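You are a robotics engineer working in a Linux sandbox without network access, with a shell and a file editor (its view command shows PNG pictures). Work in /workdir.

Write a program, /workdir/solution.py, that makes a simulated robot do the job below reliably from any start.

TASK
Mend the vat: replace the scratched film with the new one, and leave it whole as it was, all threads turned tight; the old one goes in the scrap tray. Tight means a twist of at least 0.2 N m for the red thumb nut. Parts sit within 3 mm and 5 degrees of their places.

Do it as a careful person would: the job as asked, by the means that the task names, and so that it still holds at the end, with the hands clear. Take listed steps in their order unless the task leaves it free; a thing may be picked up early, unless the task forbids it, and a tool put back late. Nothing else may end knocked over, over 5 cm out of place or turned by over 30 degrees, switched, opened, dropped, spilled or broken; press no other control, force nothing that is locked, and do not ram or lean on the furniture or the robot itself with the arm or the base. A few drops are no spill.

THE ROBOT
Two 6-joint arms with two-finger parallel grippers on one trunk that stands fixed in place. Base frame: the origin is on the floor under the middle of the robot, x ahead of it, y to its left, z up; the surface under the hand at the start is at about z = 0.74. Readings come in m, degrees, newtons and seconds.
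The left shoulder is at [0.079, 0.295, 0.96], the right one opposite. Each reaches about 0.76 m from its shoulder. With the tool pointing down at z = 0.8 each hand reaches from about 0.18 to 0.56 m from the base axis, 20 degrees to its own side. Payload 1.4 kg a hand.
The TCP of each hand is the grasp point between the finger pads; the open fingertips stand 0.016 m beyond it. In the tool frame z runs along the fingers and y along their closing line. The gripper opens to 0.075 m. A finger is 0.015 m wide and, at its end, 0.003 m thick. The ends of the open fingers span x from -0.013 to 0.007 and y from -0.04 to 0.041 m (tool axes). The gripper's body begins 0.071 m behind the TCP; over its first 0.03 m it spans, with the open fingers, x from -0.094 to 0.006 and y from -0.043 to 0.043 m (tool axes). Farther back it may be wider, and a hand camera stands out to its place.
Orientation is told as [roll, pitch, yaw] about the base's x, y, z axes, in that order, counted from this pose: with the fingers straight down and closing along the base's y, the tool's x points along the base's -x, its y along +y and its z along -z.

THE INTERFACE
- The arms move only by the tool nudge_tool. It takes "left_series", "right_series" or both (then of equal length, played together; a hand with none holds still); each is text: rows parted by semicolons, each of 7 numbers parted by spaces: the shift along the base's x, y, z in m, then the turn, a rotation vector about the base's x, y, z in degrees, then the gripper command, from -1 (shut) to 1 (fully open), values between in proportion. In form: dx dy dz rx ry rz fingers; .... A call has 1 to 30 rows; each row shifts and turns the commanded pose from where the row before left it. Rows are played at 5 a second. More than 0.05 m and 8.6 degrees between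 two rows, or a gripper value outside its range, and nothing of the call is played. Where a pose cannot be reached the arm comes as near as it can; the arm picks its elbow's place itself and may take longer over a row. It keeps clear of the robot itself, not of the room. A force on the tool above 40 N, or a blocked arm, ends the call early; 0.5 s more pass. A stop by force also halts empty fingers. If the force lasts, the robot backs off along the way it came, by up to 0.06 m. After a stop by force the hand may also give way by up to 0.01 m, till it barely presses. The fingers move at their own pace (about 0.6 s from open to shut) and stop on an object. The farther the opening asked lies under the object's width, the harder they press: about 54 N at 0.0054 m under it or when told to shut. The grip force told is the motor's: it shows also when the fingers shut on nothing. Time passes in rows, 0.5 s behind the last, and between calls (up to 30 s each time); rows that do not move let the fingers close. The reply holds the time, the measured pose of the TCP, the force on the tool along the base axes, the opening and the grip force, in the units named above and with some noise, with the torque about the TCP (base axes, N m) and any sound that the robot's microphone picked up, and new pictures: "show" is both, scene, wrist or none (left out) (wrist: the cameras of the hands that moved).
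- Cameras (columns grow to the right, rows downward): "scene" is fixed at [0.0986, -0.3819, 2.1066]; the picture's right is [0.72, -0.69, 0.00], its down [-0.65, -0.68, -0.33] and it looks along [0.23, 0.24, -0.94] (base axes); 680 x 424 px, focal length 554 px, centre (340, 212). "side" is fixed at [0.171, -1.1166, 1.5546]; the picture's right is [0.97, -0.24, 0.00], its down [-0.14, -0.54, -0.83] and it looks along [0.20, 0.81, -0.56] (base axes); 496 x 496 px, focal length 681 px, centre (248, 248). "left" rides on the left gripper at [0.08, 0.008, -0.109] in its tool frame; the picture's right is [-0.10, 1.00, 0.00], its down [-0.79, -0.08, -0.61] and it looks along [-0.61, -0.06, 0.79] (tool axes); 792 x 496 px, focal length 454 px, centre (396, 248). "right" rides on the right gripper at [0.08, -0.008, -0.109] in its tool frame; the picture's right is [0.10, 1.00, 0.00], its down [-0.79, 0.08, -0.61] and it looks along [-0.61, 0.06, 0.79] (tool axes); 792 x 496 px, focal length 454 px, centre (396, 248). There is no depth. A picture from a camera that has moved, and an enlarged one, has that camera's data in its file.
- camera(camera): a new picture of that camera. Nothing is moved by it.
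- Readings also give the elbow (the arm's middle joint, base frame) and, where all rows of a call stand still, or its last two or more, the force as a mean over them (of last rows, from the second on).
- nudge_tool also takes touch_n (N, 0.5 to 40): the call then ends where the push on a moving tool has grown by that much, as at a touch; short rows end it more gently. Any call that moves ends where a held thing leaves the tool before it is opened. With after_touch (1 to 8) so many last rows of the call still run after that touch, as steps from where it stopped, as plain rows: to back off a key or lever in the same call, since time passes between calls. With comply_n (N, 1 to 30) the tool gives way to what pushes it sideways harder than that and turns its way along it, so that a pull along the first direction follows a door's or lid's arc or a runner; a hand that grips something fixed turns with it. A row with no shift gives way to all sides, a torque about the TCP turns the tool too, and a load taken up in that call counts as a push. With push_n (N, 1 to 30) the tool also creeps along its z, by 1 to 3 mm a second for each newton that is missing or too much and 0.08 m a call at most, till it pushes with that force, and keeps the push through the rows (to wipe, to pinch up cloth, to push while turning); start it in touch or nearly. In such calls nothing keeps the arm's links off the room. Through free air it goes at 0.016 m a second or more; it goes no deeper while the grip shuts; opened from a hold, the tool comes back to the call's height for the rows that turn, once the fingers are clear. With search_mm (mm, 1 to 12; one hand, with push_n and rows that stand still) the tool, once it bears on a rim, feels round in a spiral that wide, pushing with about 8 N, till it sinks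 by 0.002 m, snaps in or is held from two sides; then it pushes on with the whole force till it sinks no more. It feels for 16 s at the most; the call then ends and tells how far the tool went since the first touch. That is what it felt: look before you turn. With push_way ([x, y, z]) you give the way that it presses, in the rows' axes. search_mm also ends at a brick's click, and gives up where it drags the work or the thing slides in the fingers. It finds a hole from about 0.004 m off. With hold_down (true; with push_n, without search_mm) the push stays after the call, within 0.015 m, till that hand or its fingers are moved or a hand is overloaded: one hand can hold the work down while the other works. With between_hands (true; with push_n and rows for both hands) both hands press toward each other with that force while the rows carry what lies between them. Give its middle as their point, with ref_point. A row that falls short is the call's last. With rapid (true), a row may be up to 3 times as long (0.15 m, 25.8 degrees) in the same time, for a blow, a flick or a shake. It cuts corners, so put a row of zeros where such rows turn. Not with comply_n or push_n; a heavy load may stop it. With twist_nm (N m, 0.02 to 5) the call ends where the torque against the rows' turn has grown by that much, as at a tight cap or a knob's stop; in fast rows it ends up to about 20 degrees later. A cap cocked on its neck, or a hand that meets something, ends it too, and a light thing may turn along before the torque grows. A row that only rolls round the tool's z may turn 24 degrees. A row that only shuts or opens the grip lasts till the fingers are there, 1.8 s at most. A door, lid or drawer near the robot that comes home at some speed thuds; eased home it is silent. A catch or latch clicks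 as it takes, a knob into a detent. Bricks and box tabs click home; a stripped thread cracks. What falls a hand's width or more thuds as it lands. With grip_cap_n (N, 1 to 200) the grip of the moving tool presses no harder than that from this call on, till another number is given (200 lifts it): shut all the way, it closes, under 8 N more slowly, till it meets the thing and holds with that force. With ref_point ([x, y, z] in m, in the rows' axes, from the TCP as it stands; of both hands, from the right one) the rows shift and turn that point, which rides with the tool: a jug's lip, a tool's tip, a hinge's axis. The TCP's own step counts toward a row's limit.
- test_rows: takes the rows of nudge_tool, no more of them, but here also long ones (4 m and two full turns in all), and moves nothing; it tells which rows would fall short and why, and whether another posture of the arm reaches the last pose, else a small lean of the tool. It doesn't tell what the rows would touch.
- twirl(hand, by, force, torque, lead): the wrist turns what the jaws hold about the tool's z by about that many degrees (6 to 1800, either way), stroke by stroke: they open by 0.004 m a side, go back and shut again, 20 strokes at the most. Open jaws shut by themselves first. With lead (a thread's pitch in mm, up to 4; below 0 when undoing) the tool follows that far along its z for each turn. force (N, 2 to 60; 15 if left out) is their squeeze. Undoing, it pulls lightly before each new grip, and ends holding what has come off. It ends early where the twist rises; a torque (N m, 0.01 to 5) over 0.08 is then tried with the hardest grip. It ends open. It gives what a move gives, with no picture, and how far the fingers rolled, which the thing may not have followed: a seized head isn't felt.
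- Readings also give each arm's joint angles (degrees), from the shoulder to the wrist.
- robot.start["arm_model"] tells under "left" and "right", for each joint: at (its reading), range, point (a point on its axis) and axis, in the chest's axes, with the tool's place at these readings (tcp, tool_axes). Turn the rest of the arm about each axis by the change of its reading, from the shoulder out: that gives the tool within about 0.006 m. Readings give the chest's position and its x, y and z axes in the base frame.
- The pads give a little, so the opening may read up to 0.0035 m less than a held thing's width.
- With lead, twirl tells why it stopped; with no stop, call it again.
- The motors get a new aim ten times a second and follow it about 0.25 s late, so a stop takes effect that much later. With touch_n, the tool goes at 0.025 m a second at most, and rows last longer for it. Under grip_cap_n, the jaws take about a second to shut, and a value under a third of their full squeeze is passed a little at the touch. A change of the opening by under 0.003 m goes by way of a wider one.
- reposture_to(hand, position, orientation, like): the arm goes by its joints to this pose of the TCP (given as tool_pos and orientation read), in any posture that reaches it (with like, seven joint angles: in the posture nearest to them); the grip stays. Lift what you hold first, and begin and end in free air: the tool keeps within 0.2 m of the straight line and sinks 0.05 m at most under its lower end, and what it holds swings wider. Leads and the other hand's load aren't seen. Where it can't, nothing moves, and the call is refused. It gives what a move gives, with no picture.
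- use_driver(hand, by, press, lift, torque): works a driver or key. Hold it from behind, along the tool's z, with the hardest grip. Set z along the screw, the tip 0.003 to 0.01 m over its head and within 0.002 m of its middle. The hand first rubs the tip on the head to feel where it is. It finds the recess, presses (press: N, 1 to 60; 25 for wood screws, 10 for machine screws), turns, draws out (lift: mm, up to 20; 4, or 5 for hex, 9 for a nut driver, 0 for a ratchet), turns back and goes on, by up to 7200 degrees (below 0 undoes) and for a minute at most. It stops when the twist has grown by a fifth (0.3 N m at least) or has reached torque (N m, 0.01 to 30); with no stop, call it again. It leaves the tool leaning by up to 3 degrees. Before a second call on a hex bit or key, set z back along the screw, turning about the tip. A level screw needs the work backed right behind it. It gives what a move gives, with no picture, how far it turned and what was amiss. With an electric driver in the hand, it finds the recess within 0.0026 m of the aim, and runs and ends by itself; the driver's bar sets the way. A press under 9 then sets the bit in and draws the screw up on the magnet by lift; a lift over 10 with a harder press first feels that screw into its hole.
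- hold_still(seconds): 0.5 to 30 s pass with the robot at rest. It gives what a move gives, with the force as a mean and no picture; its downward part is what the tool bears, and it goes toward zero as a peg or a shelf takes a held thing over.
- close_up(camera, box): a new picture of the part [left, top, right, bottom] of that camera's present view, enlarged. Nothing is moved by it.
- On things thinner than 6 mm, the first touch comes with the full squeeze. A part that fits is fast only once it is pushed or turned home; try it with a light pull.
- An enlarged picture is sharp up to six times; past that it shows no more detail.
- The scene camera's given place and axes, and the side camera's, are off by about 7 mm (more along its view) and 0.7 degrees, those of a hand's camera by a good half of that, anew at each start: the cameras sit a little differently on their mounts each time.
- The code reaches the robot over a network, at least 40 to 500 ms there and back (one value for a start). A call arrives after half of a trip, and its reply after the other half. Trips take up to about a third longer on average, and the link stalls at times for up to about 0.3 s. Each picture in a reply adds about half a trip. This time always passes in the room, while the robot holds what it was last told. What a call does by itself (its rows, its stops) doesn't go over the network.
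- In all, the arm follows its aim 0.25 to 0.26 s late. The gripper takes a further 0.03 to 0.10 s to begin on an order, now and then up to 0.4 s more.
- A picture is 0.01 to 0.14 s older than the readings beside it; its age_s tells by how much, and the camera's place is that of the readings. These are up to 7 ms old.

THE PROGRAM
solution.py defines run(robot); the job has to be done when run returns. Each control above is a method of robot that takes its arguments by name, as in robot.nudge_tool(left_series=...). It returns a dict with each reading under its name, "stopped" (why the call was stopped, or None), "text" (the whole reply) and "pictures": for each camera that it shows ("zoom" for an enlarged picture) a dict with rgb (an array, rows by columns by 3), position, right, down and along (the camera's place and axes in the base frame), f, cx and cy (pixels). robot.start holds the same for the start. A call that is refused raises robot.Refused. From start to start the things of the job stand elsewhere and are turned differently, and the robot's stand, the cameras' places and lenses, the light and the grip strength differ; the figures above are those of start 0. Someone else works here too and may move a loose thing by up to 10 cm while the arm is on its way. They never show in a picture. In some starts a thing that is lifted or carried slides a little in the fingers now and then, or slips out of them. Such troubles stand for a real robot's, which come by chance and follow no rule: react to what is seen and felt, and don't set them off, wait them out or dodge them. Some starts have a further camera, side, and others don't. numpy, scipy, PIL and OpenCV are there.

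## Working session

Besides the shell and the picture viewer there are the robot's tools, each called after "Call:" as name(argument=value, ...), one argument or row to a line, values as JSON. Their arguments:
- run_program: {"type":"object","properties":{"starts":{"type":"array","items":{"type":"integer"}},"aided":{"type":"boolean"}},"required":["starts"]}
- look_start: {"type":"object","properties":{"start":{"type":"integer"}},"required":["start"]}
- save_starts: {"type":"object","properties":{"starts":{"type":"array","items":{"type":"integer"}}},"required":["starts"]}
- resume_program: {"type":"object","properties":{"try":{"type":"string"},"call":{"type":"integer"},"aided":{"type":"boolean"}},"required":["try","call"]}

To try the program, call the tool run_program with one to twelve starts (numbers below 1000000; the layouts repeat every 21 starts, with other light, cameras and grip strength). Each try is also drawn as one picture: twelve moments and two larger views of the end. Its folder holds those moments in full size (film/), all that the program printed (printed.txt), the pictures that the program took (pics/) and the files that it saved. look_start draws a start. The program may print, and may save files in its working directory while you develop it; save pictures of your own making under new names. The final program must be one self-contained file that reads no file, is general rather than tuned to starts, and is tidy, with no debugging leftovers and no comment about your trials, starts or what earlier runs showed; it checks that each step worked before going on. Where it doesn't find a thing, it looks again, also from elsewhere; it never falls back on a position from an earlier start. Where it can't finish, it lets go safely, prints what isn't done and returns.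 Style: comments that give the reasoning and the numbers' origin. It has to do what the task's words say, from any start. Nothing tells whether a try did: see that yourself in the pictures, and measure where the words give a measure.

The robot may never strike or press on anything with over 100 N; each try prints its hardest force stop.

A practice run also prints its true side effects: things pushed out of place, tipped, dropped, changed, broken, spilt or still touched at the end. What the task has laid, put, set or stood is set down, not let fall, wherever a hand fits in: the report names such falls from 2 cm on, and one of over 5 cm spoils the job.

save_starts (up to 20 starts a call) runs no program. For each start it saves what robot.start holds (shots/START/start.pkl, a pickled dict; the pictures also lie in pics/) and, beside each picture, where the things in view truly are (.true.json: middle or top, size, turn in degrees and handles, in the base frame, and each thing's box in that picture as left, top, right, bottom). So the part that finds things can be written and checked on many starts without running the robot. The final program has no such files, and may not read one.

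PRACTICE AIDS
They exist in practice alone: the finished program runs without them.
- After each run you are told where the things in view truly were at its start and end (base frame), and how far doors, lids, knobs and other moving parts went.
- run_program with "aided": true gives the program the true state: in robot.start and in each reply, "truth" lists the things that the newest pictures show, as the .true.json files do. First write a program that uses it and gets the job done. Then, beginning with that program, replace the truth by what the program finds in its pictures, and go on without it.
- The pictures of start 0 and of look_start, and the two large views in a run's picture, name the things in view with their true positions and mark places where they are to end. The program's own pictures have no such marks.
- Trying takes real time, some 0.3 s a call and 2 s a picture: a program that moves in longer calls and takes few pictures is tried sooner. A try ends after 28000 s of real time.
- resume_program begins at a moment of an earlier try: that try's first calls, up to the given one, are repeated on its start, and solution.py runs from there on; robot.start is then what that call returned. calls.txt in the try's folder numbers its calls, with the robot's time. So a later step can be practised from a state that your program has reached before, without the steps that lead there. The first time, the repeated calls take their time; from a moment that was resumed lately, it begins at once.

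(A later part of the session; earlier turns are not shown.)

```bash
cd /workdir && cat src/a_geom.py src/b_shapes.py
```

```text
import contextlib
import functools
import itertools

import cv2
import numpy as np
from scipy.spatial.transform import Rotation

# ----------------------------------------------------------------------------
# Poses are 4 x 4 matrices; lengths are metres, named angles degrees.
# ----------------------------------------------------------------------------

MM = 0.001
DEG = np.pi / 180
norm = np.linalg.norm


def pose(axes=None, at=(0, 0, 0)):
    matrix = np.eye(4)
    if axes is not None:
        matrix[:3, :3] = axes
    matrix[:3, 3] = at
    return matrix


def shift(x=0.0, y=0.0, z=0.0):
    return pose(at=(x, y, z))


def turn(x=0.0, y=0.0, z=0.0):
    return stepped(np.array([0, 0, 0, x, y, z]) * DEG)


def stepped(step):
    """The pose made by a shift and a rotation vector (six numbers)."""
    return pose(cv2.Rodrigues(np.asarray(step[3:], float))[0], step[:3])


def rotation_vector(axes):
    return cv2.Rodrigues(np.ascontiguousarray(axes[:3, :3]))[0].ravel()


def as_step(matrix):
    return np.r_[matrix[:3, 3], rotation_vector(matrix)]


def inverse(matrix):
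    return pose(matrix[:3, :3].T, -matrix[:3, :3].T @ matrix[:3, 3])


def difference(goal, start):
    """Shift and rotation vector from one pose to another, in base axes."""
    return np.r_[goal[:3, 3] - start[:3, 3], rotation_vector(goal[:3, :3] @ start[:3, :3].T)]


def advanced(start, step):
    """The counterpart of difference()."""
    return pose(stepped(step)[:3, :3] @ start[:3, :3], start[:3, 3] + step[:3])


def apply(matrix, points):
    return np.asarray(points, float) @ matrix[:3, :3].T + matrix[:3, 3]


def from_axes(x_axis, y_axis, z_axis, at):
    return pose(Rotation.from_matrix(np.c_[x_axis, y_axis, z_axis]).as_matrix(), at)


def yaw_of(matrix):
    return np.arctan2(matrix[1, 0], matrix[0, 0]) / DEG


def tilt_of(matrix):
    return np.arccos(np.clip(matrix[2, 2], -1, 1)) / DEG


def lying(x, y, yaw=0.0, z=None):
    """A level pose, on the table unless a height is given."""
    return shift(x, y, TABLE if z is None else z) @ turn(z=yaw)


def levelled(matrix, z=None):
    return lying(matrix[0, 3], matrix[1, 3], yaw_of(matrix), z)


def slid(matrix, goal):
    """A pose moved level to where another one is, keeping its own height and tilt."""
    return advanced(matrix, difference(goal, matrix) * (1, 1, 0, 0, 0, 1))


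def raised(matrix, z):
    """A pose moved straight up to a height, unless it is higher already."""
    return shift(z=max(0.0, z - matrix[2, 3])) @ matrix


def apart(first, second):
    """The level distance between two poses."""
    return norm(first[:2, 3] - second[:2, 3])


def line(start, goal, stride, swing=7.0):
    """Poses from one to another, at most a stride and a swing (degrees) apart."""
    step = difference(goal, start)
    count = int(np.ceil(max(norm(step[:3]) / stride, norm(step[3:]) / (swing * DEG), 1e-6)))
    return [advanced(start, step * (number + 1) / count) for number in range(count)]


def lines(start, goals, stride, swing=7.0):
    return [place for ends in zip([start, *goals], goals) for place in line(*ends, stride, swing)]


def wrapped(angle, period=360.0):
    return (angle + period / 2) % period - period / 2


def ramp(value, low, high):
    return np.clip((value - low) / (high - low), 0, 1)


# ----------------------------------------------------------------------------
# Shapes. Sizes are measured in enlarged pictures. A part's origin is the middle
# of its underside, its x runs through both holes.
# ----------------------------------------------------------------------------

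TABLE = 0.74
HALF_LENGTH, HALF_WIDTH, BAR = 84.8 * MM, 59.8 * MM, 11.6 * MM
TAB_END, TAB_HALF = 117.8 * MM, 13.7 * MM
STUD_X, STUD_RADIUS, STUD_TOP, HOLE_RADIUS = 102 * MM, 3 * MM, 67 * MM, 4 * MM
PLATE, WALL, WALL_TAB, WALL_BAR, BEVEL = 10 * MM, 28 * MM, 8 * MM, 9.7 * MM, 2 * MM
NUT_RADIUS, NUT_HEIGHT, NUT_COLLAR = 13.25 * MM, 15 * MM, 4 * MM
TRAY_HALF, TRAY_HEIGHT, TRAY_FLOOR, TRAY_CORNER = (140 * MM, 85 * MM), 25 * MM, 4 * MM, 10 * MM
TIP = 15 * MM   # the fingertips stand this far beyond the TCP
PITCH = 1 * MM  # the studs are M6
THREAD = 6.0    # turns from where a nut catches to where it is tight

# How a surface looks. The sides of steel mirror the table, so they count as PLAIN
# like the wood; nothing is concluded from edges that border on UNSURE.
PLAIN, DARK, BLUE, RED, STEEL, UNSURE = range(6)


def rectangle(half_x, half_y):
    return np.array([(half_x, half_y), (-half_x, half_y), (-half_x, -half_y), (half_x, -half_y)])


def circle(radius, x=0.0, corners=20):
    angle = np.arange(corners) * 2 * np.pi / corners
    return np.c_[x + radius * np.cos(angle), radius * np.sin(angle)]


def at_height(outline, *heights):
    return np.vstack([np.c_[outline, np.full(len(outline), z)] for z in heights])


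def box_corners(low, high):
    return np.array(list(itertools.product(*zip(low, high))))


class Shape:
    """What is needed to draw a thing and to find its edges in a picture."""

    def __init__(self, height, width=0.0):
        self.height = height
        self.width = width             # where the fingers take it
        self.solids = []               # (corners of a convex piece, look), in drawing order
        self.faces = []                # (corners, look, 1 or -1): these show from above or from below only
        self.boxes = []                # (low, high): where the thing hides its own edges
        self.rounds = []               # (x, radius, bottom, top) of upright cylinders
        self.edges = np.zeros((0, 6))  # points along the edges, with their directions

    def add_line(self, corners, closed=False, spacing=2.5 * MM):
        corners = np.asarray(corners, float)
        ends = np.roll(corners, -1, 0) if closed else corners[1:]
        for start, end in zip(corners, ends):
            self.edges = np.vstack([self.edges, edge_points(start, end, spacing)])

    def add_cylinder(self, x, radius, bottom, top, look, corners=20):
        self.solids.append((at_height(circle(radius, x), bottom, top), look))
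        self.rounds.append((x, radius, bottom, top))
        self.add_line(at_height(circle(radius, x, corners), top), closed=True)

    @property
    def half(self):
        return self.edges[:, :2].max(0)

    def seen_pieces(self, eye):
        return self.solids + [(corners, look) for corners, look, up in self.faces if up * (eye[2] - corners[0, 2]) > 0]

    def seen_edges(self, eye):
        """The edge points that the thing itself leaves in sight of an eye."""
        points = [self.edges]
        for x, radius, bottom, top in self.rounds:
            bearing = np.arctan2(eye[1], eye[0] - x)
            spread = np.arccos(min(1.0, radius / np.hypot(eye[0] - x, eye[1])))
            for angle in (bearing - spread, bearing + spread):
                side = [(x + radius * np.cos(angle), radius * np.sin(angle))]
                points.append(edge_points(*at_height(side, bottom, top), 1.5 * MM))
        points = np.vstack(points)
        if not self.boxes:
            return points
        low, high = np.array(self.boxes).transpose(1, 0, 2)
        ray = (eye - points[:, :3] + 1e-9)[:, None]
        first = (low + 0.2 * MM - points[:, None, :3]) / ray
        second = (high - 0.2 * MM - points[:, None, :3]) / ray
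        enters, leaves = np.minimum(first, second).max(2), np.maximum(first, second).min(2)
        return points[~(leaves > np.maximum(enters, 0)).any(1)]


def edge_points(start, end, spacing):
    length = norm(end - start)
    count = max(1, int(length / spacing))
    share = (np.arange(count)[:, None] + 0.5) / count
    return np.c_[start + share * (end - start), np.tile((end - start) / length, (count, 1))]


def frame_shape(height, tab, bar, side, top, bevel=0.0, sheet=False):
    """A rectangular frame with a holed tab at either end."""
    shape = Shape(height, bar)
    a, b = HALF_LENGTH, HALF_WIDTH
    quarter = np.array([(TAB_END, TAB_HALF), (a, TAB_HALF), (a, b)])
    half = np.vstack([quarter, quarter[::-1] * (-1, 1)])
    shape.add_line(at_height(np.vstack([half, -half]), height), closed=True)
    shape.add_line(at_height(rectangle(a, b), 0), closed=True)
    for widened, z in sorted({(0.0, 0.0), (0.0, height - bevel), (bevel, height)}):
        shape.add_line(at_height(rectangle(a - bar + widened, b - bar + widened), z), closed=True)
    if sheet:
        shape.solids.append((at_height(rectangle(a, b), 0), PLAIN))
    tops = []
    for sign in (1, -1):
        mirror = np.array([sign, sign, 1])
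        ear = np.array([(a, TAB_HALF), (TAB_END, TAB_HALF), (TAB_END, -TAB_HALF), (a, -TAB_HALF)])
        shape.add_line(at_height(ear * sign, height - tab))
        for corner, bottom in (((a, b), 0), ((a, -b), 0), (ear[1], height - tab), (ear[2], height - tab)):
            shape.add_line(at_height([corner], bottom, height) * mirror)
        for low, high, inset in (((-a, b - bar, 0), (a, b, height), (0, bevel, 0)),
                                 ((a - bar, -b, 0), (a, b, height), (bevel, 0, 0)),
                                 ((a - MM, -TAB_HALF, height - tab), (TAB_END, TAB_HALF, height), (0, 0, 0))):
            narrow = box_corners(np.add(low, inset), high) * mirror
            wide = box_corners(low, np.subtract(high, (0, 0, sum(inset)))) * mirror
            shape.solids.append((np.vstack([narrow, wide]), side))
            shape.boxes += [(corners.min(0), corners.max(0)) for corners in (narrow, wide)]
            tops.append((narrow[1::2], top))
        hole = at_height(circle(HOLE_RADIUS, sign * STUD_X), height)
        tops.append((hole, side))
        shape.add_line(hole, closed=True)
    shape.solids += tops
    return shape


def nut_shape():
    """A head on a narrow collar. The dark bore tells which way up it is."""
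    shape = Shape(NUT_HEIGHT, 2 * NUT_RADIUS)
    for radius, bottom, top in ((NUT_RADIUS / 2, 0, NUT_COLLAR), (NUT_RADIUS, NUT_COLLAR, NUT_HEIGHT)):
        corners = int(radius / (0.11 * MM))
        shape.add_cylinder(0, radius, bottom, top, RED, corners)
        shape.add_line(at_height(circle(radius, 0, corners), bottom), closed=True)
        shape.boxes.append(((-0.7 * radius, -0.7 * radius, bottom), (0.7 * radius, 0.7 * radius, top)))
    for z, up in ((0, -1), (NUT_HEIGHT, 1)):
        bore = at_height(circle(STUD_RADIUS, 0, 40), z)
        shape.faces.append((bore, DARK, up))
        shape.add_line(bore, closed=True)
    return shape


@functools.cache
def studs_shape(covered):
    """What stands out of the two studs above a stack of this height."""
    shape = Shape(STUD_TOP)
    for sign in (1, -1):
        shape.add_cylinder(sign * STUD_X, STUD_RADIUS, covered, STUD_TOP, UNSURE)
    return shape


def tray_shape():
    shape = Shape(TRAY_HEIGHT)
    arcs = circle(TRAY_CORNER, 0, 16)[np.add.outer([0, 4, 8, 12], range(5)) % 16]
    outline = (rectangle(*np.subtract(TRAY_HALF, TRAY_CORNER))[:, None] + arcs).reshape(-1, 2)
    shape.solids.append((at_height(outline, 0, TRAY_HEIGHT), RED))
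    for z in (0, TRAY_HEIGHT):
        shape.add_line(at_height(outline, z), closed=True)
    half = np.subtract(TRAY_HALF, 3 * MM)
    shape.boxes.append(((*-half, 0), (*half, TRAY_HEIGHT)))
    return shape


# A finger's cross sections in the tool frame, from the tip back, in mm:
# z, x of the edge that faces the camera, x of the sloping edge, inner face, outer face.
FINGER = np.array([(15, 6.3, -4.5, 0, 2.6), (1, 6.5, -17.1, 0, 5.1), (-12.1, 6.6, -29, 0.8, 7.5),
                   (-49.9, 6.6, -63.3, 3.2, 23.4), (-59, 6.6, -70, 3.2, 23.7)]) * MM


def hand_shape(opening):
    """The fingers and the gripper's body, in the tool frame."""
    shape = Shape(0)
    for sign in (1, -1):
        cuts = np.array([[(x, sign * (opening / 2 + y), z) for x in (front, back) for y in (inner, outer)]
                         for z, front, back, inner, outer in FINGER])
        shape.solids += [(np.vstack(pair), DARK) for pair in zip(cuts, cuts[1:])]
        shape.add_line(cuts[:-1, 1], spacing=MM)
        shape.add_line(cuts[:-1, 2], spacing=MM)
        shape.add_line(cuts[0, [1, 0, 2]], spacing=0.4 * MM)
    reach = opening / 2 + 0.026
    shape.solids.append((box_corners((-0.094, -reach, -0.1), (0.008, reach, -0.058)), UNSURE))
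    shape.solids.append((box_corners((-0.094, -0.046, -0.1), (0.008, 0.046, -0.068)), UNSURE))
    return shape


def hand_touches(points, opening):
    """Whether any of these points (tool frame) lies in the fingers or near the rest of the hand."""
    x, y, z = points[:, 0], abs(points[:, 1]), points[:, 2]
    front, back, inner, outer = (np.interp(-z, -FINGER[:, 0], FINGER[:, column]) for column in (1, 2, 3, 4))
    gap = 2 * MM
    fingers = ((-0.06 < z) & (z < TIP) & (back - gap < x) & (x < front + gap)
               & (inner - gap < y - opening / 2) & (y - opening / 2 < outer + gap))
    body = (-0.13 < z) & (z < -0.053) & (-0.1 < x) & (x < 0.012) & (y < 0.05)
    camera = (-0.15 < z) & (z < -0.088) & (0 < x) & (x < 0.108) & (y < 0.038)
    wrist = (-0.22 < z) & (z < -0.13) & (-0.11 < x) & (x < 0.02) & (y < 0.065)
    return bool((fingers | body | camera | wrist).any())


SHAPES = {
    "base": frame_shape(PLATE, PLATE, BAR, DARK, DARK),
    "old film": frame_shape(PLATE, PLATE, BAR, PLAIN, STEEL, sheet=True),  # worn milky
    "new film": frame_shape(PLATE, PLATE, BAR, PLAIN, STEEL),
    "ring": frame_shape(PLATE, PLATE, BAR, BLUE, BLUE),
    "wall": frame_shape(WALL, WALL_TAB, WALL_BAR, DARK, DARK, BEVEL),
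    "left nut": nut_shape(),
    "right nut": nut_shape(),
    "tray": tray_shape(),
}
NUTS = ("left nut", "right nut")
WEIGHTS = {"base": 2.1, "old film": 1.3, "new film": 1.3, "ring": 0.9, "wall": 2.15, **dict.fromkeys(NUTS, 0.1)}  # N

# Where each part sits on the base, whose x points to the robot's right.
SEATS = {
    "base": shift(),
    "old film": shift(z=PLATE),
    "new film": shift(z=PLATE),
    "ring": shift(z=2 * PLATE),
    "wall": shift(z=3 * PLATE),
    "left nut": shift(-STUD_X, 0, 3 * PLATE + WALL),
    "right nut": shift(STUD_X, 0, 3 * PLATE + WALL),
}
```

```bash
cd /workdir && cat src/c_vision.py
```

```text
# ----------------------------------------------------------------------------
# Vision. A scene is a list of (shape, pose) from the bottom up, which is the order
# in which things cover each other for a camera above them.
# ----------------------------------------------------------------------------

class Camera:
    """A pinhole camera whose pose has the picture's right, down and view as its axes."""

    def __init__(self, place, focal, centre, size):
        self.place, self.focal, self.centre, self.size = place, focal, np.asarray(centre, float), size

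    def pixels(self, points):
        local = apply(inverse(self.place), points)
        return local[..., :2] / np.maximum(local[..., 2:], MM) * self.focal + self.centre

    def on_level(self, pixels, z):
        """Where the rays through these pixels meet the level z."""
        flat = (np.asarray(pixels, float) - self.centre) / self.focal
        rays = np.concatenate([flat, np.ones_like(flat[..., :1])], -1) @ self.place[:3, :3].T
        return self.place[:3, 3] + rays * (z - self.place[2, 3]) / rays[..., 2:]

    def draw(self, scene, scale=1):
        """A picture of the scene in which a pixel holds 8 * (number in the scene) + look."""
        canvas = np.zeros((self.size[1] * scale, self.size[0] * scale), np.uint8)
        to_camera, near = inverse(self.place), 10 * MM
        for number, (shape, place) in enumerate(scene, 1):
            for corners, look in shape.seen_pieces(apply(inverse(place), self.place[:3, 3])):
                local = apply(to_camera @ place, corners)
                front, behind = local[local[:, 2] > near], local[local[:, 2] <= near]
                if not len(front):
                    continue
                cuts = [a + (b - a) * (near - a[2]) / (b[2] - a[2]) for a in front for b in behind]
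                local = np.vstack([front, *cuts])
                outline = (local[:, :2] / local[:, 2:] * self.focal + self.centre + 0.5) * scale - 0.5
                hull = cv2.convexHull(np.round(outline * 8).astype(np.int32))
                cv2.fillConvexPoly(canvas, hull, 8 * number + look, shift=3)
        return canvas

    def from_above(self, middle, half, grain):
        """The camera turned to look straight down on a square round a point."""
        eye = self.place[:3, 3]
        side = int(2 * half / grain) | 1
        centre = side // 2 + np.array([eye[0] - middle[0], middle[1] - eye[1]]) / grain
        return Camera(pose(np.diag([1.0, -1.0, -1.0]), eye), (eye[2] - middle[2]) / grain, centre, (side, side))


class Picture(Camera):
    """A picture, with how much each pixel resembles each look."""

    WOOD = np.array([5.07, 4.91, 4.58], np.float32)  # log(colour + 8) of the table in neutral light

    def __init__(self, data):
        height, width = data["rgb"].shape[:2]
        place = from_axes(data["right"], data["down"], data["along"], data["position"])
        super().__init__(place, float(data["f"]), (data["cx"] - 0.5, data["cy"] - 0.5), (width, height))
        self.colour = cv2.GaussianBlur(np.asarray(data["rgb"], np.float32), (0, 0), 0.7)
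        logs = np.log(self.colour + 8)
        # The table serves as a grey card against the camera's brightness and colour cast.
        sparse = logs[::4, ::4].reshape(-1, 3)
        red, green, blue = sparse.T
        wood = (blue - red < -0.33) & (abs(red - green - 0.2) < 0.14) & (green > 4.35)
        if wood.mean() > 0.03:
            logs += self.WOOD - np.median(sparse[wood], 0)
        red, green, blue = np.moveaxis(logs, 2, 0)
        is_blue = ramp(blue - red, 0.1, 0.5)
        is_red = ramp(red - green - 0.6 * abs(green - blue), 0.12, 0.42)  # by hue, which glare leaves as it is
        is_dark = ramp(self.WOOD[0] - red, 0.1, 0.9) * (1 - is_blue)
        is_steel = (ramp(blue - red, -0.42, -0.15) * ramp(blue - self.WOOD[2], -0.4, 0)
                    + ramp(blue - self.WOOD[2], -0.1, 0.7)) / 2 * (1 - is_blue)
        self.looks = np.dstack([is_dark, is_blue, is_red, is_steel])
        # Shade or glare may hide a look, yet across an edge the dark side stays the darker, the blue one the bluer.
        self.tones = self.looks.copy()
        self.tones[..., :2] += 0.7 * np.dstack([-red, blue - red])
        self.wood = ((abs(blue - red + 0.55) < 0.22) & (abs(red - green - 0.18) < 0.11)
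                     & (red > self.WOOD[0] - 0.55))

    def covers(self, pixels, border=2):
        return ((pixels >= border) & (pixels <= np.subtract(self.size, 1 + border))).all(-1)


def sample(image, pixels, how=cv2.INTER_LINEAR):
    grid = pixels.astype(np.float32).reshape(len(pixels), -1, 2)
    values = cv2.remap(image, grid, None, how, borderMode=cv2.BORDER_REPLICATE)
    return values.reshape(pixels.shape[:-1] + image.shape[2:])


class Fit:
    """A pose found in a picture. Support is the share of the expected edges that are
    there; spread is the covariance of a step in the thing's own axes."""

    def __init__(self, place, support=0.0, count=0, spread=None):
        self.place, self.support, self.count = place, support, count
        self.spread = np.eye(6) if spread is None else spread

    @property
    def merit(self):
        return self.support * self.count / (self.count + 30)


def moved(scene, group, place):
    """The scene with a group of its things moved as one, the first of them to a pose."""
    motion = place @ inverse(scene[group[0]][1])
    return [(shape, motion @ old if index in group else old) for index, (shape, old) in enumerate(scene)]


def expected_edges(picture, scene, group):
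    """Edge points of the group that should show: places, pixels, normals, looks on both sides."""
    labels = picture.draw(scene, 2)
    found = []
    for index in group:
        shape, place = scene[index]
        edges = shape.seen_edges(apply(inverse(place), picture.place[:3, 3]))
        points = apply(place, edges[:, :3])
        pixels = picture.pixels(points)
        along = picture.pixels(apply(place, edges[:, :3] + 0.1 * MM * edges[:, 3:])) - pixels
        normals = along[:, ::-1] * (-1, 1) / (norm(along, axis=1, keepdims=True) + 1e-9)
        beside = pixels[:, None] + np.array([-2.2, -1.0, 1.0, 2.2])[:, None] * normals[:, None]
        owners, looks = np.divmod(sample(labels, beside * 2 + 0.5, cv2.INTER_NEAREST), 8)
        # A border belongs to the upper of the two things that meet there.
        usable = ((owners[:, 1:3].max(1) == index + 1) & (looks != UNSURE).all(1) & picture.covers(pixels, 4)
                  & (looks[:, 0] == looks[:, 1]) & (looks[:, 2] == looks[:, 3]) & looks.any(1))
        found.append((points[usable], pixels[usable], normals[usable], looks[usable, 1:3]))
    above = labels // 8 > max(group) + 1
    return [np.concatenate(column) for column in zip(*found)] + [above.astype(np.uint8)]


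def edge_candidates(picture, pixels, normals, looks, covered, reach):
    """Along each normal: the offsets of colour steps, and how well each suits the two looks."""
    offsets = np.arange(-reach - 2, reach + 2.1, 0.5)
    across = pixels[:, None] + offsets[:, None] * normals[:, None]
    band = across[:, :, None] + np.array([-1.5, 0, 1.5])[:, None] * (normals[:, ::-1] * (1, -1))[:, None, None]
    colour = sample(picture.colour, band).mean(2)
    change = colour[:, 2:] - colour[:, :-2]
    slope = norm(change, axis=2)
    before, here, after = slope[:, 2:-4], slope[:, 3:-3], slope[:, 4:-2]
    hidden = sample(covered, across * 2 + 0.5, cv2.INTER_NEAREST) > 0
    peaks = (here > before) & (here >= after) & picture.covers(across[:, 4:-4]) & ~hidden[:, 8:] & ~hidden[:, :-8]
    exact = offsets[4:-4] + peaks * 0.25 * (before - after) / np.minimum(before - 2 * here + after, -1e-6)
    sharp = ramp(norm(change / (colour[:, 1:-1] + 25), axis=2)[:, 3:-3], 0.025, 0.11)
    wanted = np.eye(5)[looks[:, 1], 1:] - np.eye(5)[looks[:, 0], 1:]
    likeness = (sample(picture.tones, band).mean(2) * wanted[:, None]).sum(2)
    suits = ramp(likeness[:, 8:] - likeness[:, :-8], 0.05, 0.35)
    if reach <= 2:  # close by, any step counts by half at a crease, and at steel, which may mirror any colour
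        suits = np.maximum(suits, 0.5 * ((looks[:, 0] == looks[:, 1]) | (looks == STEEL).any(1))[:, None])
    return exact, peaks * sharp * suits


def refine(picture, scene, group, slack, reaches=(12, 7, 4, 2, 2)):
    """Move a group of things till their edges lie on the picture's. Slack is the covariance
    of a step, in the first thing's axes, from where the scene has them."""
    place = prior = scene[group[0]][1]
    stiffness = np.linalg.inv(slack)
    for reach in reaches:
        points, pixels, normals, looks, covered = expected_edges(picture, moved(scene, group, place), group)
        telling = looks[:, 0] != looks[:, 1]
        if telling.sum() < 8:
            return Fit(place)
        offsets, strength = edge_candidates(picture, pixels, normals, looks, covered, reach)
        own = apply(inverse(place), points)
        rows = np.arange(len(own))
        for width in np.maximum(reach * np.array([0.7, 0.6, 0.5, 0.4]), 0.8):
            in_camera = inverse(picture.place) @ place
            local = apply(in_camera, own)
            gone = ((picture.pixels(apply(place, own)) - pixels) * normals).sum(1)
            weights = strength * np.exp(-0.5 * ((offsets - gone[:, None]) / width) ** 2)
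            best = weights.argmax(1)
            misses, weights = offsets[rows, best] - gone, weights[rows, best]
            pull = np.c_[normals, -(normals * local[:, :2]).sum(1) / local[:, 2]] * picture.focal / local[:, 2:]
            pull = pull @ in_camera[:3, :3]
            slopes = np.c_[pull, np.cross(own, pull)]
            weighted = slopes.T * weights / (2 * width) ** 2
            spread = np.linalg.inv(weighted @ slopes + stiffness)
            place = place @ stepped(spread @ (weighted @ misses + stiffness @ as_step(inverse(place) @ prior)))
    return Fit(place, weights[telling].mean(), telling.sum(), spread)


def search(picture, scene, group, distance, turns, keep=3):
    """Likely poses of a group within some distance and turns of where the scene has it.
    The picture is redrawn as seen from above, where a shift on the table is a plain shift."""
    grain = 2 * MM
    place = scene[group[0]][1]
    things = [scene[index] for index in group]
    corners = np.vstack([apply(at, solid) for shape, at in things for solid, _ in shape.solids])
    middle = np.r_[place[:2, 3], corners[:, 2].mean()]
    size = norm(corners - middle, axis=1).max() + np.ptp(corners[:, 2])
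    plan = picture.from_above(middle, size + distance, grain)
    grid = np.dstack(np.meshgrid(*map(np.arange, plan.size)))
    pixels = picture.pixels(plan.on_level(grid, middle[2]))
    covered = cv2.dilate(picture.draw(scene[max(group) + 1:]), np.ones((7, 7)))
    clear = (picture.covers(pixels) & (sample(covered, pixels, cv2.INTER_NEAREST) == 0)).astype(np.float32)
    looks = sample(picture.looks, pixels) * clear[..., None]
    around = cv2.GaussianBlur(looks, (0, 0), 6) / (cv2.GaussianBlur(clear, (0, 0), 6)[..., None] + 1e-3)
    contrast = (looks - around) * clear[..., None]
    stencil = picture.from_above(middle, size, grain)
    found = []
    for angle in turns:
        turned = advanced(place, np.array([0, 0, 0, 0, 0, angle * DEG]))
        drawn = stencil.draw(moved(things, range(len(things)), turned)) % 8
        scores = cv2.matchTemplate(contrast, np.eye(8, dtype=np.float32)[drawn, 1:5], cv2.TM_CCORR)
        for _ in range(2):
            _, score, _, (column, row) = cv2.minMaxLoc(scores)
            cv2.circle(scores, (column, row), 6, float(scores.min()), -1)
            half = len(scores) // 2
            found.append((score, shift((column - half) * grain, (half - row) * grain) @ turned))
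    return [candidate for _, candidate in sorted(found, key=lambda item: -item[0])[:keep]]


def scatter(across, up, tilt, yaw):
    """The usual size of a step, from mm and degrees."""
    return np.array([across * MM, across * MM, up * MM, tilt * DEG, tilt * DEG, yaw * DEG])


def slack_of(*sizes):
    return np.diag(scatter(*sizes) ** 2)


def find(picture, scene, group, slack, distance, turns=(0,), keep=3):
    fits = [refine(picture, moved(scene, group, place), group, slack)
            for place in search(picture, scene, group, distance, turns, keep)]
    return max(fits, key=lambda fit: fit.merit)
```

```bash
cd /workdir && cat src/d_arm.py
```

```text
# ----------------------------------------------------------------------------
# The arms. The readings come from the motors, and the real hand lies some degrees
# off them, so each arm has a model of its own errors, fitted to pictures.
# ----------------------------------------------------------------------------

class Trouble(Exception):
    """A step did not work out."""


class Lost(Trouble):
    """A thing is not where it was thought, and may lie any way up."""

    def __init__(self, name):
        super().__init__(f"the {name} is not where it should be")
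        self.name = name


DOWN = pose(np.diag([-1.0, 1.0, -1.0]))  # the tool with its fingers straight down
JOINTS = [0, 1, 3, 4, 5, 6]              # the third of the seven told joints never moves
WRIST = shift(-0.0445, 0, -0.166)        # where the last two axes cross, in the tool frame
OPEN = 75 * MM
TRAVEL_HEIGHT = TABLE + 0.115            # the fingertips pass 25 mm over the whole vat

# A moving joint trails its aim by this much, held back by its friction.
FRICTION_LAG = np.array([0.18, 0.45, 0.4, 0.25, 0.25, 0.25]) * DEG
STIFFNESS = np.array([80, 80, 80, 10, 10, 10])  # N m a radian, from how the joints yield to a load

# Plans keep this far from the joints' ends, which leaves room for corrections by sight.
SPARE = np.array([4, 4, 10, 3, 3, 4]) * DEG

# An arm's errors, their usual values and their scatter: six joint offsets, six sags per
# metre of lever, a step of the arm's foot, and a shift of the fingers on the wrist.
OFFSETS, SAGS, FOOT, FINGERS = slice(0, 6), slice(6, 12), slice(12, 18), slice(18, 21)
USUAL_ERRORS = np.r_[np.zeros(6), np.array([0, -1.1, 1.6, -8.8, -4, 0]) * DEG, np.zeros(9)]
ERROR_SCATTER = np.r_[np.array([0.01, 1, 1.5, 3, 3, 3, 0.01, 0.5, 1, 2, 3, 0.01]) * DEG,
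                      scatter(20, 4, 0.5, 1.2), np.array([1, 0.5, 1]) * MM]


def tool_at(point, yaw, lean=0.0):
    """The tool with its fingertips at a point, leaning so that they point along the yaw."""
    return shift(*point) @ turn(z=yaw) @ turn(y=-lean) @ DOWN @ shift(z=-TIP)


class Linkage:
    """The geometry of one arm."""

    def __init__(self, start, side):
        model = start["arm_model"][side]
        chest = from_axes(*start["chest axes"], start["chest position"])
        self.rest = np.array(model["at"])[JOINTS] * DEG
        self.limits = np.array(model["range"])[JOINTS].T * DEG + np.array([[3], [-3]]) * DEG
        self.limits[0, 2] = 18 * DEG  # a straighter elbow makes small moves coarse
        self.points = apply(chest, np.array(model["point"])[JOINTS])
        self.axes = np.array(model["axis"])[JOINTS] @ chest[:3, :3].T
        self.axes /= norm(self.axes, axis=1, keepdims=True)
        self.tool = chest @ from_axes(*model["tool_axes"], model["tcp"])
        self.foot = self.points[0]
        self.errors, self.measured = USUAL_ERRORS.copy(), False

    def as_read(self, angles):
        """The tool's pose as the robot reckons it, and its change with each joint."""
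        turned, moved_by = np.eye(3), np.zeros(3)
        axes, points = np.empty((6, 3)), np.empty((6, 3))
        for joint, (axis, point) in enumerate(zip(self.axes, self.points)):
            axes[joint], points[joint] = turned @ axis, turned @ point + moved_by
            turned = turned @ cv2.Rodrigues(axis * (angles[joint] - self.rest[joint]))[0]
            moved_by = points[joint] - turned @ point
        tool = pose(turned, moved_by) @ self.tool
        return tool, np.vstack([np.cross(axes, tool[:3, 3] - points).T, axes.T])

    def levers(self, angles, point):
        """The lever on each joint of a weight at a point of the tool."""
        tool, rates = self.as_read(angles)
        x, y, _ = tool[:3, :3] @ point
        return rates[2] + rates[3] * y - rates[4] * x

    def actual(self, angles, errors=None):
        """The tool's true pose at these readings, and its change with each joint."""
        errors = self.errors if errors is None else errors
        levers = self.levers(angles, (-0.0445, 0, -0.13))  # the gripper's middle, on the roll axis
        tool, rates = self.as_read(angles + errors[OFFSETS] + errors[SAGS] * levers)
        return stepped(errors[FOOT]) @ tool @ shift(*errors[FINGERS]), rates

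    def fit_errors(self, views, place, slack):
        """Fit the errors to views (joint angles, pose in the tool frame) of a thing that stands
        within some slack of a pose. Gives the mean misfit, in units of a view's usual scatter."""
        count = len(USUAL_ERRORS)

        def misfits(values):
            errors, truly = USUAL_ERRORS + values[:count] * ERROR_SCATTER, place @ stepped(values[count:] * slack)
            misses = [difference(self.actual(angles, errors)[0] @ seen, truly) for angles, seen in views]
            return np.r_[values, (misses / scatter(0.6, 0.25, 0.1, 0.15)).ravel()]

        values = np.zeros(count + 6)
        for _ in range(4):
            here = misfits(values)
            slopes = np.array([misfits(values + step) - here for step in 0.2 * np.eye(len(values))]).T / 0.2
            values -= np.linalg.lstsq(slopes, here, rcond=None)[0]
        self.errors, self.measured = USUAL_ERRORS + values[:count] * ERROR_SCATTER, True
        return norm(misfits(values)) / np.sqrt(6 * len(views))

    def solve(self, goal, angles, model=None):
        """The joint angles that bring the tool to a pose, or None."""
        scale = np.repeat([1, 0.2], 3)
        for _ in range(25):
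            tool, rates = (model or self.actual)(angles)
            miss, rates = difference(goal, tool) * scale, rates * scale[:, None]
            if norm(miss) < 0.02 * MM:
                return angles
            step = np.linalg.solve(rates.T @ rates + 1e-5 * np.eye(6), rates.T @ miss)
            angles = angles + step * min(1, 0.4 / abs(step).max())
            if model is None:
                angles = np.clip(angles, *self.limits)
        return None

    def postures(self, path, angles, spare=0.0):
        """The joint angles along a path, or None where they come within spare of a limit."""
        found = []
        for goal in path:
            angles = self.solve(goal, angles)
            if angles is None or (angles - spare < self.limits[0]).any() or (angles + spare > self.limits[1]).any():
                return None
            found.append(angles)
        return found

    def gets_through(self, *path):
        """Whether the arm can come down to a path, follow it, and go up again."""
        ends = [raised(place, TRAVEL_HEIGHT) for place in (path[0], path[-1])]
        return self.postures([ends[0], *path, ends[1]], self.rest, SPARE) is not None

    def bearing(self, place):
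        return np.arctan2(place[1, 3] - self.foot[1], place[0, 3] - self.foot[0]) / DEG

    def distance(self, place):
        return norm(place[:2, 3] - self.foot[:2])


class Arm(Linkage):
    """One arm, moved by true poses of its tool."""

    def __init__(self, robot, side):
        super().__init__(robot.start, side)
        self.robot, self.side = robot, side
        self.outward = 1 if side == "left" else -1
        self.angles = self.rest
        self.note(robot.start)
        self.grip = OPEN     # the opening asked for
        self.held = None     # the name of the thing that is being carried
        self.load = shift()  # its pose in the tool frame
        self.burden = 0.0    # how much of its weight the arm bears
        self.start_afresh()
        picture = Picture(robot.start["pictures"][side])
        self.mount, self.mount_merit = inverse(self.tool) @ picture.place, 0.0
        self.told_mount = self.mount
        self.measure_mount(picture)

    def start_afresh(self):
        """Go on from where the arm stands, as the robot does after a stop."""
        self.aim = self.as_read(self.angles)[0]  # the robot's commanded pose, which the rows shift
        self.wanted = np.clip(self.angles, self.limits[0] + DEG, self.limits[1] - DEG)  # the last row's posture
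        self.trim = np.zeros(6)                  # what the joints have shown to need on top of that

    def measure_mount(self, picture):
        """Find the camera's pose on the hand from where it sees the open fingers. They hardly
        show against something dark, so the clearest of all pictures counts."""
        picture.place = self.told_mount
        fit = refine(picture, [(hand_shape(self.opening), shift())], [0], slack_of(6, 6, 0.4, 0.4),
                     (40, 25, 15, 8, 4, 2, 2))
        if fit.merit > self.mount_merit:
            self.mount, self.mount_merit = inverse(fit.place) @ self.told_mount, fit.merit
            log('mount', self.side, round(fit.merit, 2), as_step(inverse(fit.place)) * U6)
        picture.place = self.place @ self.mount

    def note(self, reply):
        side = self.side
        axes = Rotation.from_euler("xyz", reply[side + "_orientation"], degrees=True).as_matrix()
        told = np.array(reply[side + "_joint angles"])[JOINTS] * DEG
        # The pose is told more finely than the joint angles are.
        finer = self.solve(pose(axes, reply[side + "_tool_pos"]) @ DOWN, told, self.as_read)
        self.angles = told if finer is None else finer
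        self.opening = reply[side + "_opening"]
        self.twist = reply[side + "_ft_torque"][2]
        return reply

    @property
    def place(self):
        return self.actual(self.angles)[0]

    @property
    def goal(self):
        return self.actual(self.wanted)[0]

    def look(self):
        self.note(self.robot.hold_still(seconds=0.5))
        picture = Picture(self.robot.camera(camera=self.side)["pictures"][self.side])
        picture.place = self.place @ self.mount
        return picture

    def rows(self, aims, grips):
        steps = [difference(*pair) for pair in zip(aims, [self.aim, *aims])]
        fingers = [1 if grip >= OPEN else grip / 0.038 - 1 for grip in grips]  # 38 mm to a unit
        return [" ".join(f"{value:.6f}" for value in (*step[:3], *step[3:] / DEG, finger))
                for step, finger in zip(steps, fingers)]

    def send(self, postures, grips=None, **options):
        """Play joint postures, one to a row. Tells whether they ran without a stop on twist."""
        aims, openings = [self.aim], []
        longest = np.array([0.049, 8.5]) * (3 if options.get("rapid") else 1)
        for posture, self.grip in zip(postures, grips or [self.grip] * len(postures)):
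            bearing = self.burden * self.levers(posture, self.load[:3, 3]) / STIFFNESS
            part = line(aims[-1], self.as_read(posture + self.trim + bearing)[0], *longest)
            aims, openings = aims + part, openings + [self.grip] * len(part)
        rows, self.aim = self.rows(aims[1:], openings), aims[-1]
        for first in range(0, len(rows), 30):
            series = {self.side + "_series": ";".join(rows[first:first + 30])}
            reply = self.note(self.robot.nudge_tool(**series, **options))
            why = reply["stopped"] or next((key for key in reply if "out of reach" in key), None)
            if why:
                self.start_afresh()
                if not reply["stopped"]:
                    self.anchor()
                if "torque grew" not in why:
                    raise Trouble(why)
                return False
        return True

    def anchor(self):
        """Give the commanded pose outright, since over many rows it drifts from their sum."""
        orientation = Rotation.from_matrix((self.aim @ DOWN)[:3, :3]).as_euler("xyz", degrees=True)
        with contextlib.suppress(self.robot.Refused):
            self.note(self.robot.reposture_to(
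                hand=self.side, position=self.aim[:3, 3].tolist(), orientation=orientation.tolist(),
                like=np.insert(self.angles / DEG, 2, 0).tolist()))

    def follow(self, path, grips=None, **options):
        """Go along poses, one to a row, each joint led by as much as it will trail."""
        postures = self.postures(path, self.wanted, -1e-6)
        if postures is None:
            raise Trouble(f"the {self.side} arm cannot reach {path[-1][:3, 3].round(3)}")
        motion = np.diff([self.wanted, *postures], axis=0)
        led = list(postures + FRICTION_LAG * np.clip(motion / (0.1 * DEG), -1, 1))
        self.wanted = postures[-1]
        return self.send(led + [led[-1], self.wanted], grips and grips + grips[-1:] * 2, **options)

    def move(self, *goals, stride=0.03):
        self.follow(lines(self.goal, goals, stride))

    def route(self, goal, swing):
        """The way to a pose: up, across by the joints, and down. The arm swings round where it is
        drawn in furthest, since something tall may stand further out."""
        ends = [raised(place, TRAVEL_HEIGHT) for place in (self.goal, goal)]
        first, last = self.solve(ends[0], self.wanted), self.solve(ends[1], self.rest)
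        if first is None or last is None:
            raise Trouble(f"the {self.side} arm has no way to {goal[:3, 3].round(3)}")
        inner, outer = (first, last) if self.distance(ends[0] @ WRIST) < self.distance(goal @ WRIST) else (last, first)
        corner = np.r_[outer[0], inner[1:]]
        postures = [first]
        for start, end in ((first, corner), (corner, last)):
            postures += list(np.linspace(start, end, int(abs(end - start).max() / (swing * DEG)) + 2)[1:])
        return [raised(self.actual(angles)[0], TRAVEL_HEIGHT) for angles in postures] + [goal]

    def travel(self, goal, opening):
        """Take the empty hand to a pose. Its opening changes only once it is clear of things."""
        up, *onward = self.route(goal, 6)
        rise, rest = line(self.goal, up, 0.02), lines(up, onward, 0.045, 8)
        self.follow(rise + rest, [self.grip] * len(rise) + [opening] * len(rest))

    def withdraw(self):
        """Go aside, out of the scene camera's view of the work and of the other arm's way."""
        aside = tool_at((0.26, 0.5 * self.outward, 0.955), 45 * self.outward)
        if apart(self.goal, aside) > 0.05:
            self.travel(aside, OPEN)
            self.anchor()

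    def can_follow(self, path):
        """Whether the arm gets along a path without meeting the robot itself."""
        postures = self.postures(path, self.wanted)
        if postures is None:
            return False
        rows = self.rows([self.as_read(angles)[0] for angles in postures], [self.grip] * len(path))
        reply = self.robot.test_rows(**{self.side + "_series": ";".join(rows)})
        return self.side + " hand would fall short" not in reply

    def settle(self, goal, within):
        """Move in free air, then lean on the joints till the readings agree with the goal.
        They stick and slip by up to a millimetre, so this takes a few tries."""
        self.move(goal, stride=6 * MM)
        urge = np.zeros(6)
        for attempt in range(10):
            miss = difference(goal, self.place) * (1, 1, 0.6, 0.03, 0.03, 0.1)
            if norm(miss) < within * (1 + attempt / 8) or norm(miss) > 0.008:
                break
            # What goes beyond the friction is the load's pull, and stays for later moves.
            urge = urge + self.wanted - self.angles
            lasting = urge - np.clip(urge, -FRICTION_LAG, FRICTION_LAG)
            self.trim, urge = np.clip(self.trim + lasting, -1.5 * DEG, 1.5 * DEG), urge - lasting
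            self.send([self.wanted + urge])
        log('   settle', attempt, difference(self.place, goal) * U6, 'trim', self.trim / DEG)
        if not self.held or norm(miss) > 2 * within:  # no load's pull, then, but something it leans on
            self.trim = np.zeros(6)
        if norm(miss) > 3 * MM:
            raise Trouble(f"something is in the way of the {self.side} hand")

    def set_grip(self, opening, **options):
        self.grip = opening
        self.send([self.wanted] * 3, **options)


def withdraw(first, second):
    """Take both arms aside. The first may have to wait for the second."""
    with contextlib.suppress(Trouble):
        first.withdraw()
    second.withdraw()
    first.withdraw()
```

```bash
cd /workdir && cat src/e_bench.py
```

```text
# ----------------------------------------------------------------------------
# The bench: where the things are, where there is room, and how a thing can be moved.
# ----------------------------------------------------------------------------

CELL = 4 * MM
GRID = np.stack(np.meshgrid(np.arange(0.05, 0.95, CELL), np.arange(-0.65, 0.65, CELL), TABLE), -1)[:, :, 0]
CLEARANCE = 14 * MM  # a carried thing passes this far over the others; the arm sags by a few mm
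PLAY = 14 * MM       # open fingers are this much wider than what they take
ROBOT_EDGE = (0.2, 0.42)  # x and |y| of the plate that bears the arms, plus 20 mm; it hangs low over the table
LEANS = (-32, 38)         # beyond these the gripper's body or its camera meets the table

# A nut is taken by its head alone, so that the fingers clear the tab as they turn.
# The lean gives some 45 mm more reach.
NUT_LEAN = 12
NUT_GRIP = tool_at((0, 0, NUT_COLLAR), 0, NUT_LEAN)


def tab_grip(arm):
    """How an arm holds the vat still: by the wall's tab, leaning well away from the other hand."""
    return turn(z=90 - 90 * arm.outward) @ tool_at((-107 * MM, 0, WALL - 9.5 * MM), 0, 35)


def bar_grips(name, firm):
    """The ways to pinch a frame's bar, each with its drawback. The firm ones are at the middle of a long
    bar, nearest to the frame's weight; a short bar is taken beside the stud, leaning away from it."""
    shape = SHAPES[name]
    depth = 15 * MM if name == "wall" else 6.5 * MM
    for side, flip in itertools.product((1, -1), (1, -1)):
        long_bar = 0, (0, side * (HALF_WIDTH - shape.width / 2)), 90 - 90 * flip, (0, 15, 30)
        short_bar = 3, (side * (HALF_LENGTH - shape.width / 2), -flip * 30 * MM), 90 * flip, (25, 37)
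        for drawback, spot, yaw, leans in [long_bar] if firm else [long_bar, short_bar]:
            for lean in leans:
                z = shape.height - depth + 4 * MM * np.sin(lean * DEG)
                yield drawback + lean / 20, tool_at((*spot, z), yaw, lean)


def lowest(name, place):
    return apply(place, SHAPES[name].edges[:, :3])[:, 2].min()


def righting_lean(load):
    """The lean of the hand at which a held nut is most nearly upright."""
    return min(range(*LEANS), key=lambda lean: tilt_of(tool_at((0, 0, 0), 0, lean) @ load))


def nut_grips(arm, place, leans):
    """The ways to pinch a loose nut across its head, the best first. The leans are for an upright nut;
    one that has toppled is taken at one end of the hand's range, to be set down at the other."""
    head = apply(place, (0, 0, (NUT_COLLAR + NUT_HEIGHT) / 2))
    if tilt_of(place) < 20:
        return [inverse(place) @ tool_at((*head[:2], place[2, 3] + NUT_COLLAR), arm.bearing(place) + swing, lean)
                for lean in leans for swing in sorted(range(-105, 106, 15), key=abs)]
    head[2] = max(head[2], lowest(NUTS[0], place) + 8 * MM)
    along = np.arctan2(place[1, 2], place[0, 2]) / DEG
    yaws = (along, along + 180) if tilt_of(place) < 160 else arm.bearing(place) + np.array([0, 45, -45, 90, -90])
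    grips = [inverse(place) @ tool_at(head, yaw, lean) @ shift(z=2 * MM) for lean in (*LEANS[::-1], 25, -20) for yaw in yaws]
    return [grip for grip in grips
            if tilt_of(tool_at((0, 0, 0), 0, righting_lean(inverse(grip))) @ inverse(grip)) < max(20, tilt_of(place) - 50)]


def backed_off(tool, distance):
    """A tool pose moved up as steeply as its open fingers allow."""
    up = np.array([0, 0, 1]) - tool[2, 1] * tool[:3, 1]
    return shift(*(distance * up / norm(up))) @ tool


def turns_of(name, most, step=10):
    """The turns worth trying for a thing: a nut is the same all round."""
    return [0] if name in NUTS else list(range(-most, most + 1, step))


def cells(points):
    return (np.asarray(points)[..., :2] - GRID[0, 0, :2]) / CELL


def footprint(name):
    """Points that cover a thing's outline and inside, in its own frame."""
    x, y = np.meshgrid(*(np.linspace(-half, half, int(half / (7 * MM)) * 2 + 1) for half in SHAPES[name].half))
    solid = (abs(x) < HALF_LENGTH + 5 * MM) | (abs(y) < TAB_HALF + 3 * MM)
    return np.c_[x[solid], y[solid], np.zeros(solid.sum())]


def drawn_out(name, place):
    """A thing's pose moved ahead till it is clear of the robot's plate."""
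    points = apply(place, footprint(name))
    return shift(ROBOT_EDGE[0] - points[abs(points[:, 1]) < ROBOT_EDGE[1], 0].min(initial=ROBOT_EDGE[0])) @ place


class Bench:
    """What is known of the things on the table."""

    def __init__(self, arms):
        self.arms = arms
        self.places = {}
        self.stack = ["base", "old film", "ring", "wall", *NUTS]  # what is on the studs
        self.undone = dict.fromkeys(NUTS, 0.0)                    # turns short of tight
        self.table = self.clutter = None                          # masks on the GRID
        self.obstacles = None                                     # points all through the clutter
        self.reserved = None                                      # a pose kept free for the wall

    def company(self, name):
        """The things that move as one with this."""
        return self.stack if name in self.stack else [name]

    def sitting(self, name):
        """A part's pose on the base, with a nut as high as it is undone."""
        return SEATS[name] @ shift(z=np.clip(self.undone.get(name, 0), 0, THREAD) * PITCH)

    def note(self, name, place):
        if name in self.stack:
            self.places.update({part: place @ inverse(self.sitting(name)) @ self.sitting(part) for part in self.stack})
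        else:
            self.places[name] = place

    @contextlib.contextmanager
    def supposing(self, name, place):
        before, self.places = self.places, dict(self.places)
        self.note(name, place)
        try:
            yield
        finally:
            self.places = before

    @contextlib.contextmanager
    def apart_from_stack(self, *names):
        before, self.stack = self.stack, [part for part in self.stack if part not in names]
        try:
            yield
        finally:
            self.stack = before

    def seat(self, name):
        return self.places["base"] @ SEATS[name]

    def take_off(self, name):
        self.stack = [part for part in self.stack if part != name]

    def put_on(self, name):
        self.stack = [*self.stack, name]
        self.note("base", self.places["base"])

    @property
    def stack_height(self):
        return sum(SHAPES[part].height for part in self.stack if part not in NUTS)

    @property
    def is_untouched(self):
        return "old film" in self.stack and not any(self.undone.values())

    def is_next_on_stack(self, name):
        """Whether a part that counts as loose lies on its seat, as it may after a fall."""
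        return (name in SEATS and name not in self.stack and abs(SEATS[name][2, 3] - self.stack_height) < MM
                and norm((self.places[name] - self.seat(name))[:3, 3]) < 6 * MM and tilt_of(self.places[name]) < 2)

    def things(self, without=()):
        """Names, shapes and poses from the bottom up, with the bare ends of the studs."""
        found = [(0 if name == "tray" else place[2, 3], name, SHAPES[name], place)
                 for name, place in self.places.items() if name not in without]
        if "base" in self.places and "base" not in without:
            base, covered = self.places["base"], self.stack_height
            found.append((base[2, 3] + covered - 8 * MM, "studs", studs_shape(covered), base))
        return [thing[1:] for thing in sorted(found, key=lambda thing: thing[0])]

    def scene(self, name, place):
        """All things and both hands as a scene with one thing at a pose, and its company as the group."""
        with self.supposing(name, place):
            things = self.things()
        hands = [(hand_shape(arm.opening), arm.place) for arm in self.arms]
        names = [thing[0] for thing in things]
        return [thing[1:] for thing in things] + hands, [names.index(part) for part in self.company(name)]

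    def points(self, without=()):
        return np.vstack([apply(place, shape.edges[:, :3]) for _, shape, place in self.things(without)])

    def cover(self, mask, shape, places, value):
        outline = np.vstack([cells(apply(place, shape.edges[:, :3])) for place in places])
        cv2.fillConvexPoly(mask, cv2.convexHull(np.round(outline).astype(np.int32)), value)

    def chart(self, pictures):
        """Map the table top and the clutter on it from scene pictures with the arms at different places."""
        wood, known, marked, red, pale = (np.zeros(GRID.shape[:2], np.uint8) for _ in range(5))
        for picture in pictures:
            pixels = picture.pixels(GRID)
            looks = sample(picture.looks, pixels)
            wood |= (sample(picture.wood.astype(np.uint8), pixels) > 0) & picture.covers(pixels)
            known |= sample(picture.draw([thing[1:] for thing in self.things()]), pixels) > 0
            marked |= looks[..., :3].max(2) > 0.6
            red |= looks[..., 2] > 0.9
            pale |= looks[..., 3] > 0.15
        for _, shape, place in self.things():
            self.cover(known, shape, [place], 1)
        _, patches, sizes, _ = cv2.connectedComponentsWithStats(
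            cv2.morphologyEx(cv2.dilate(red, np.ones((5, 5))) | wood | known, cv2.MORPH_OPEN, np.ones((11, 11))))
        largest = cv2.findNonZero((patches == 1 + sizes[1:, cv2.CC_STAT_AREA].argmax()).astype(np.uint8))
        self.table = cv2.fillConvexPoly(np.zeros_like(wood), cv2.convexHull(largest), 1)
        strange = cv2.erode(self.table & ~known, np.ones((7, 7))) & ~wood & (GRID[..., 0] > ROBOT_EDGE[0])
        self.table[(abs(GRID[..., :2]) < ROBOT_EDGE).all(2)] = 0
        count, patches = cv2.connectedComponents(cv2.morphologyEx(strange, cv2.MORPH_OPEN, np.ones((4, 4))))
        # A patch with nothing dark or coloured in it is only glare. The largest pale one is the leaflet on its stand.
        real = [patches == number for number in range(1, count) if marked[patches == number].mean() > 0.02]
        paper = max([0.008 / CELL ** 2] + [pale[patch].sum() for patch in real])
        heights = np.zeros(patches.shape)
        for patch in real:
            heights[patch] = 0.27 if pale[patch].sum() == paper else 0.08
            log('patch', round(patch.sum() * CELL ** 2, 3), heights[patch].max())
        self.clutter = (heights > 0).astype(np.uint8)
        feet, tops = GRID[::3, ::3][heights[::3, ::3] > 0], heights[::3, ::3][heights[::3, ::3] > 0]
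        self.obstacles = np.vstack([feet + np.outer(tops, (0, 0, share)) for share in np.linspace(0.2, 1, 5)])

    def room(self, name, places):
        """How far a thing at each of these poses would be from all others and from the table's edge."""
        free = self.table & ~self.clutter
        for other, shape, place in self.things(self.company(name)):
            self.cover(free, shape, [place, drawn_out(other, place)] if other == "new film" else [place], 0)
        if name in NUTS and self.reserved is not None:
            self.cover(free, SHAPES["wall"], [self.reserved], 0)
        distance = cv2.distanceTransform(free, cv2.DIST_L2, 5) * CELL
        own = footprint(name)
        return np.array([sample(distance, cells(apply(place, own))).min() for place in places])

    def lies_apart(self, name, room):
        """Whether a thing lies flat on the table with this much room round it."""
        place = self.places[name]
        return (name not in self.stack and tilt_of(place) < 1 and place[2, 3] < TABLE + 2 * MM
                and self.room(name, [place])[0] > room)

    def free_spots(self, name, yaws, drawback):
        """Poses on the bare table for a thing, the best first; elbow room counts in their favour."""
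        spots = [lying(x, y, yaw) for x in np.arange(0.24, 0.66, 0.015) for y in np.arange(-0.48, 0.52, 0.015)
                 for yaw in yaws]
        ranked = [(drawback(spot) + 4 * max(0, 0.045 - room), spot)
                  for spot, room in zip(spots, self.room(name, spots)) if room > 0.014]
        return [spot for _, spot in sorted(ranked, key=lambda item: item[0])]

    def way(self, name, start, target):
        """The poses by which a thing rises from a start, and those by which it then gets over
        a target. It is carried no higher than needed, so that it would not fall far."""
        points = self.points(self.company(name))
        out = drawn_out(name, start)
        places, height = [drawn_out(name, place) for place in (out, *line(out, target, 0.03, 15))], 0.0
        for place in places:
            under = (abs(apply(inverse(levelled(place)), points)[:, :2]) < SHAPES[name].half + 0.025).all(1)
            below = place[2, 3] - lowest(name, place) + (SEATS[name][2, 3] if name in self.stack else 0)
            height = max(height, points[under, 2].max(initial=TABLE) + below + CLEARANCE)
        height += 4 * DEG * SHAPES[name].half[0]  # it may droop in the fingers
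        up, *across = (shift(z=height - place[2, 3]) @ place for place in places)
        return [shift(z=8 * MM) @ start, shift(z=8 * MM) @ out, raised(up, start[2, 3] + 8 * MM)], across

    def crosses_clutter(self, name, places):
        return any(sample(self.clutter, cells(apply(place, footprint(name)))).any() for place in places)

    def allows(self, arm, path, opening, points):
        """Whether an arm reaches these tool poses, clear of the things, the clutter and the table."""
        outline = np.array([(x, y, z) for x, z in ((-0.094, -0.06), (0.1, -0.092)) for y in (-0.04, 0.04)])
        points = np.vstack([points, self.obstacles])
        for place in path:
            if apply(place, outline)[:, 2].min() < TABLE + 8 * MM or hand_touches(apply(inverse(place), points), opening):
                return False
        return arm.gets_through(*path)

    def plan(self, name, targets, firm):
        """The best arm, grip and target for taking a frame to one of these poses, or None."""
        start, options = self.places[name], []
        for number, target in enumerate(targets):
            for arm, (drawback, grip) in itertools.product(self.arms, bar_grips(name, firm)):
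                ends = [start @ grip, target @ grip]
                stretch = max(arm.distance(end @ WRIST) for end in ends)
                roll = max(abs(wrapped(yaw_of(end @ DOWN) - arm.bearing(end @ WRIST))) for end in ends)
                if arm.measured and stretch < 0.59 and roll < 125:
                    options.append((drawback + 3 * stretch + roll / 200 + number / 10, arm, grip, number))
        points, ways = self.points(self.company(name)), {}
        for _, arm, grip, number in sorted(options, key=lambda option: option[0]):
            target = targets[number]
            if number not in ways:
                rise, across = self.way(name, start, target)
                barred = self.crosses_clutter(name, across[1:])
                ways[number] = [] if barred else [start, rise[-1], *across[::-3][::-1], target]
            path = [place @ grip for place in ways[number]]
            if (path and self.allows(arm, path, SHAPES[name].width + PLAY, points)
                    and arm.can_follow(arm.route(shift(-6 * MM) @ path[0], 40) + path)):
                return arm, grip, target
        return None

    def tray_spots(self):
        """Poses for the old film in the tray, where it has 19 mm to spare all round: in the middle, or nearer."""
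        tray = levelled(self.places["tray"], TABLE + TRAY_FLOOR)
        return [shift(-nearer) @ tray @ turn(z=yaw) for nearer in (0, 8 * MM) for yaw in (0, 180)]
```

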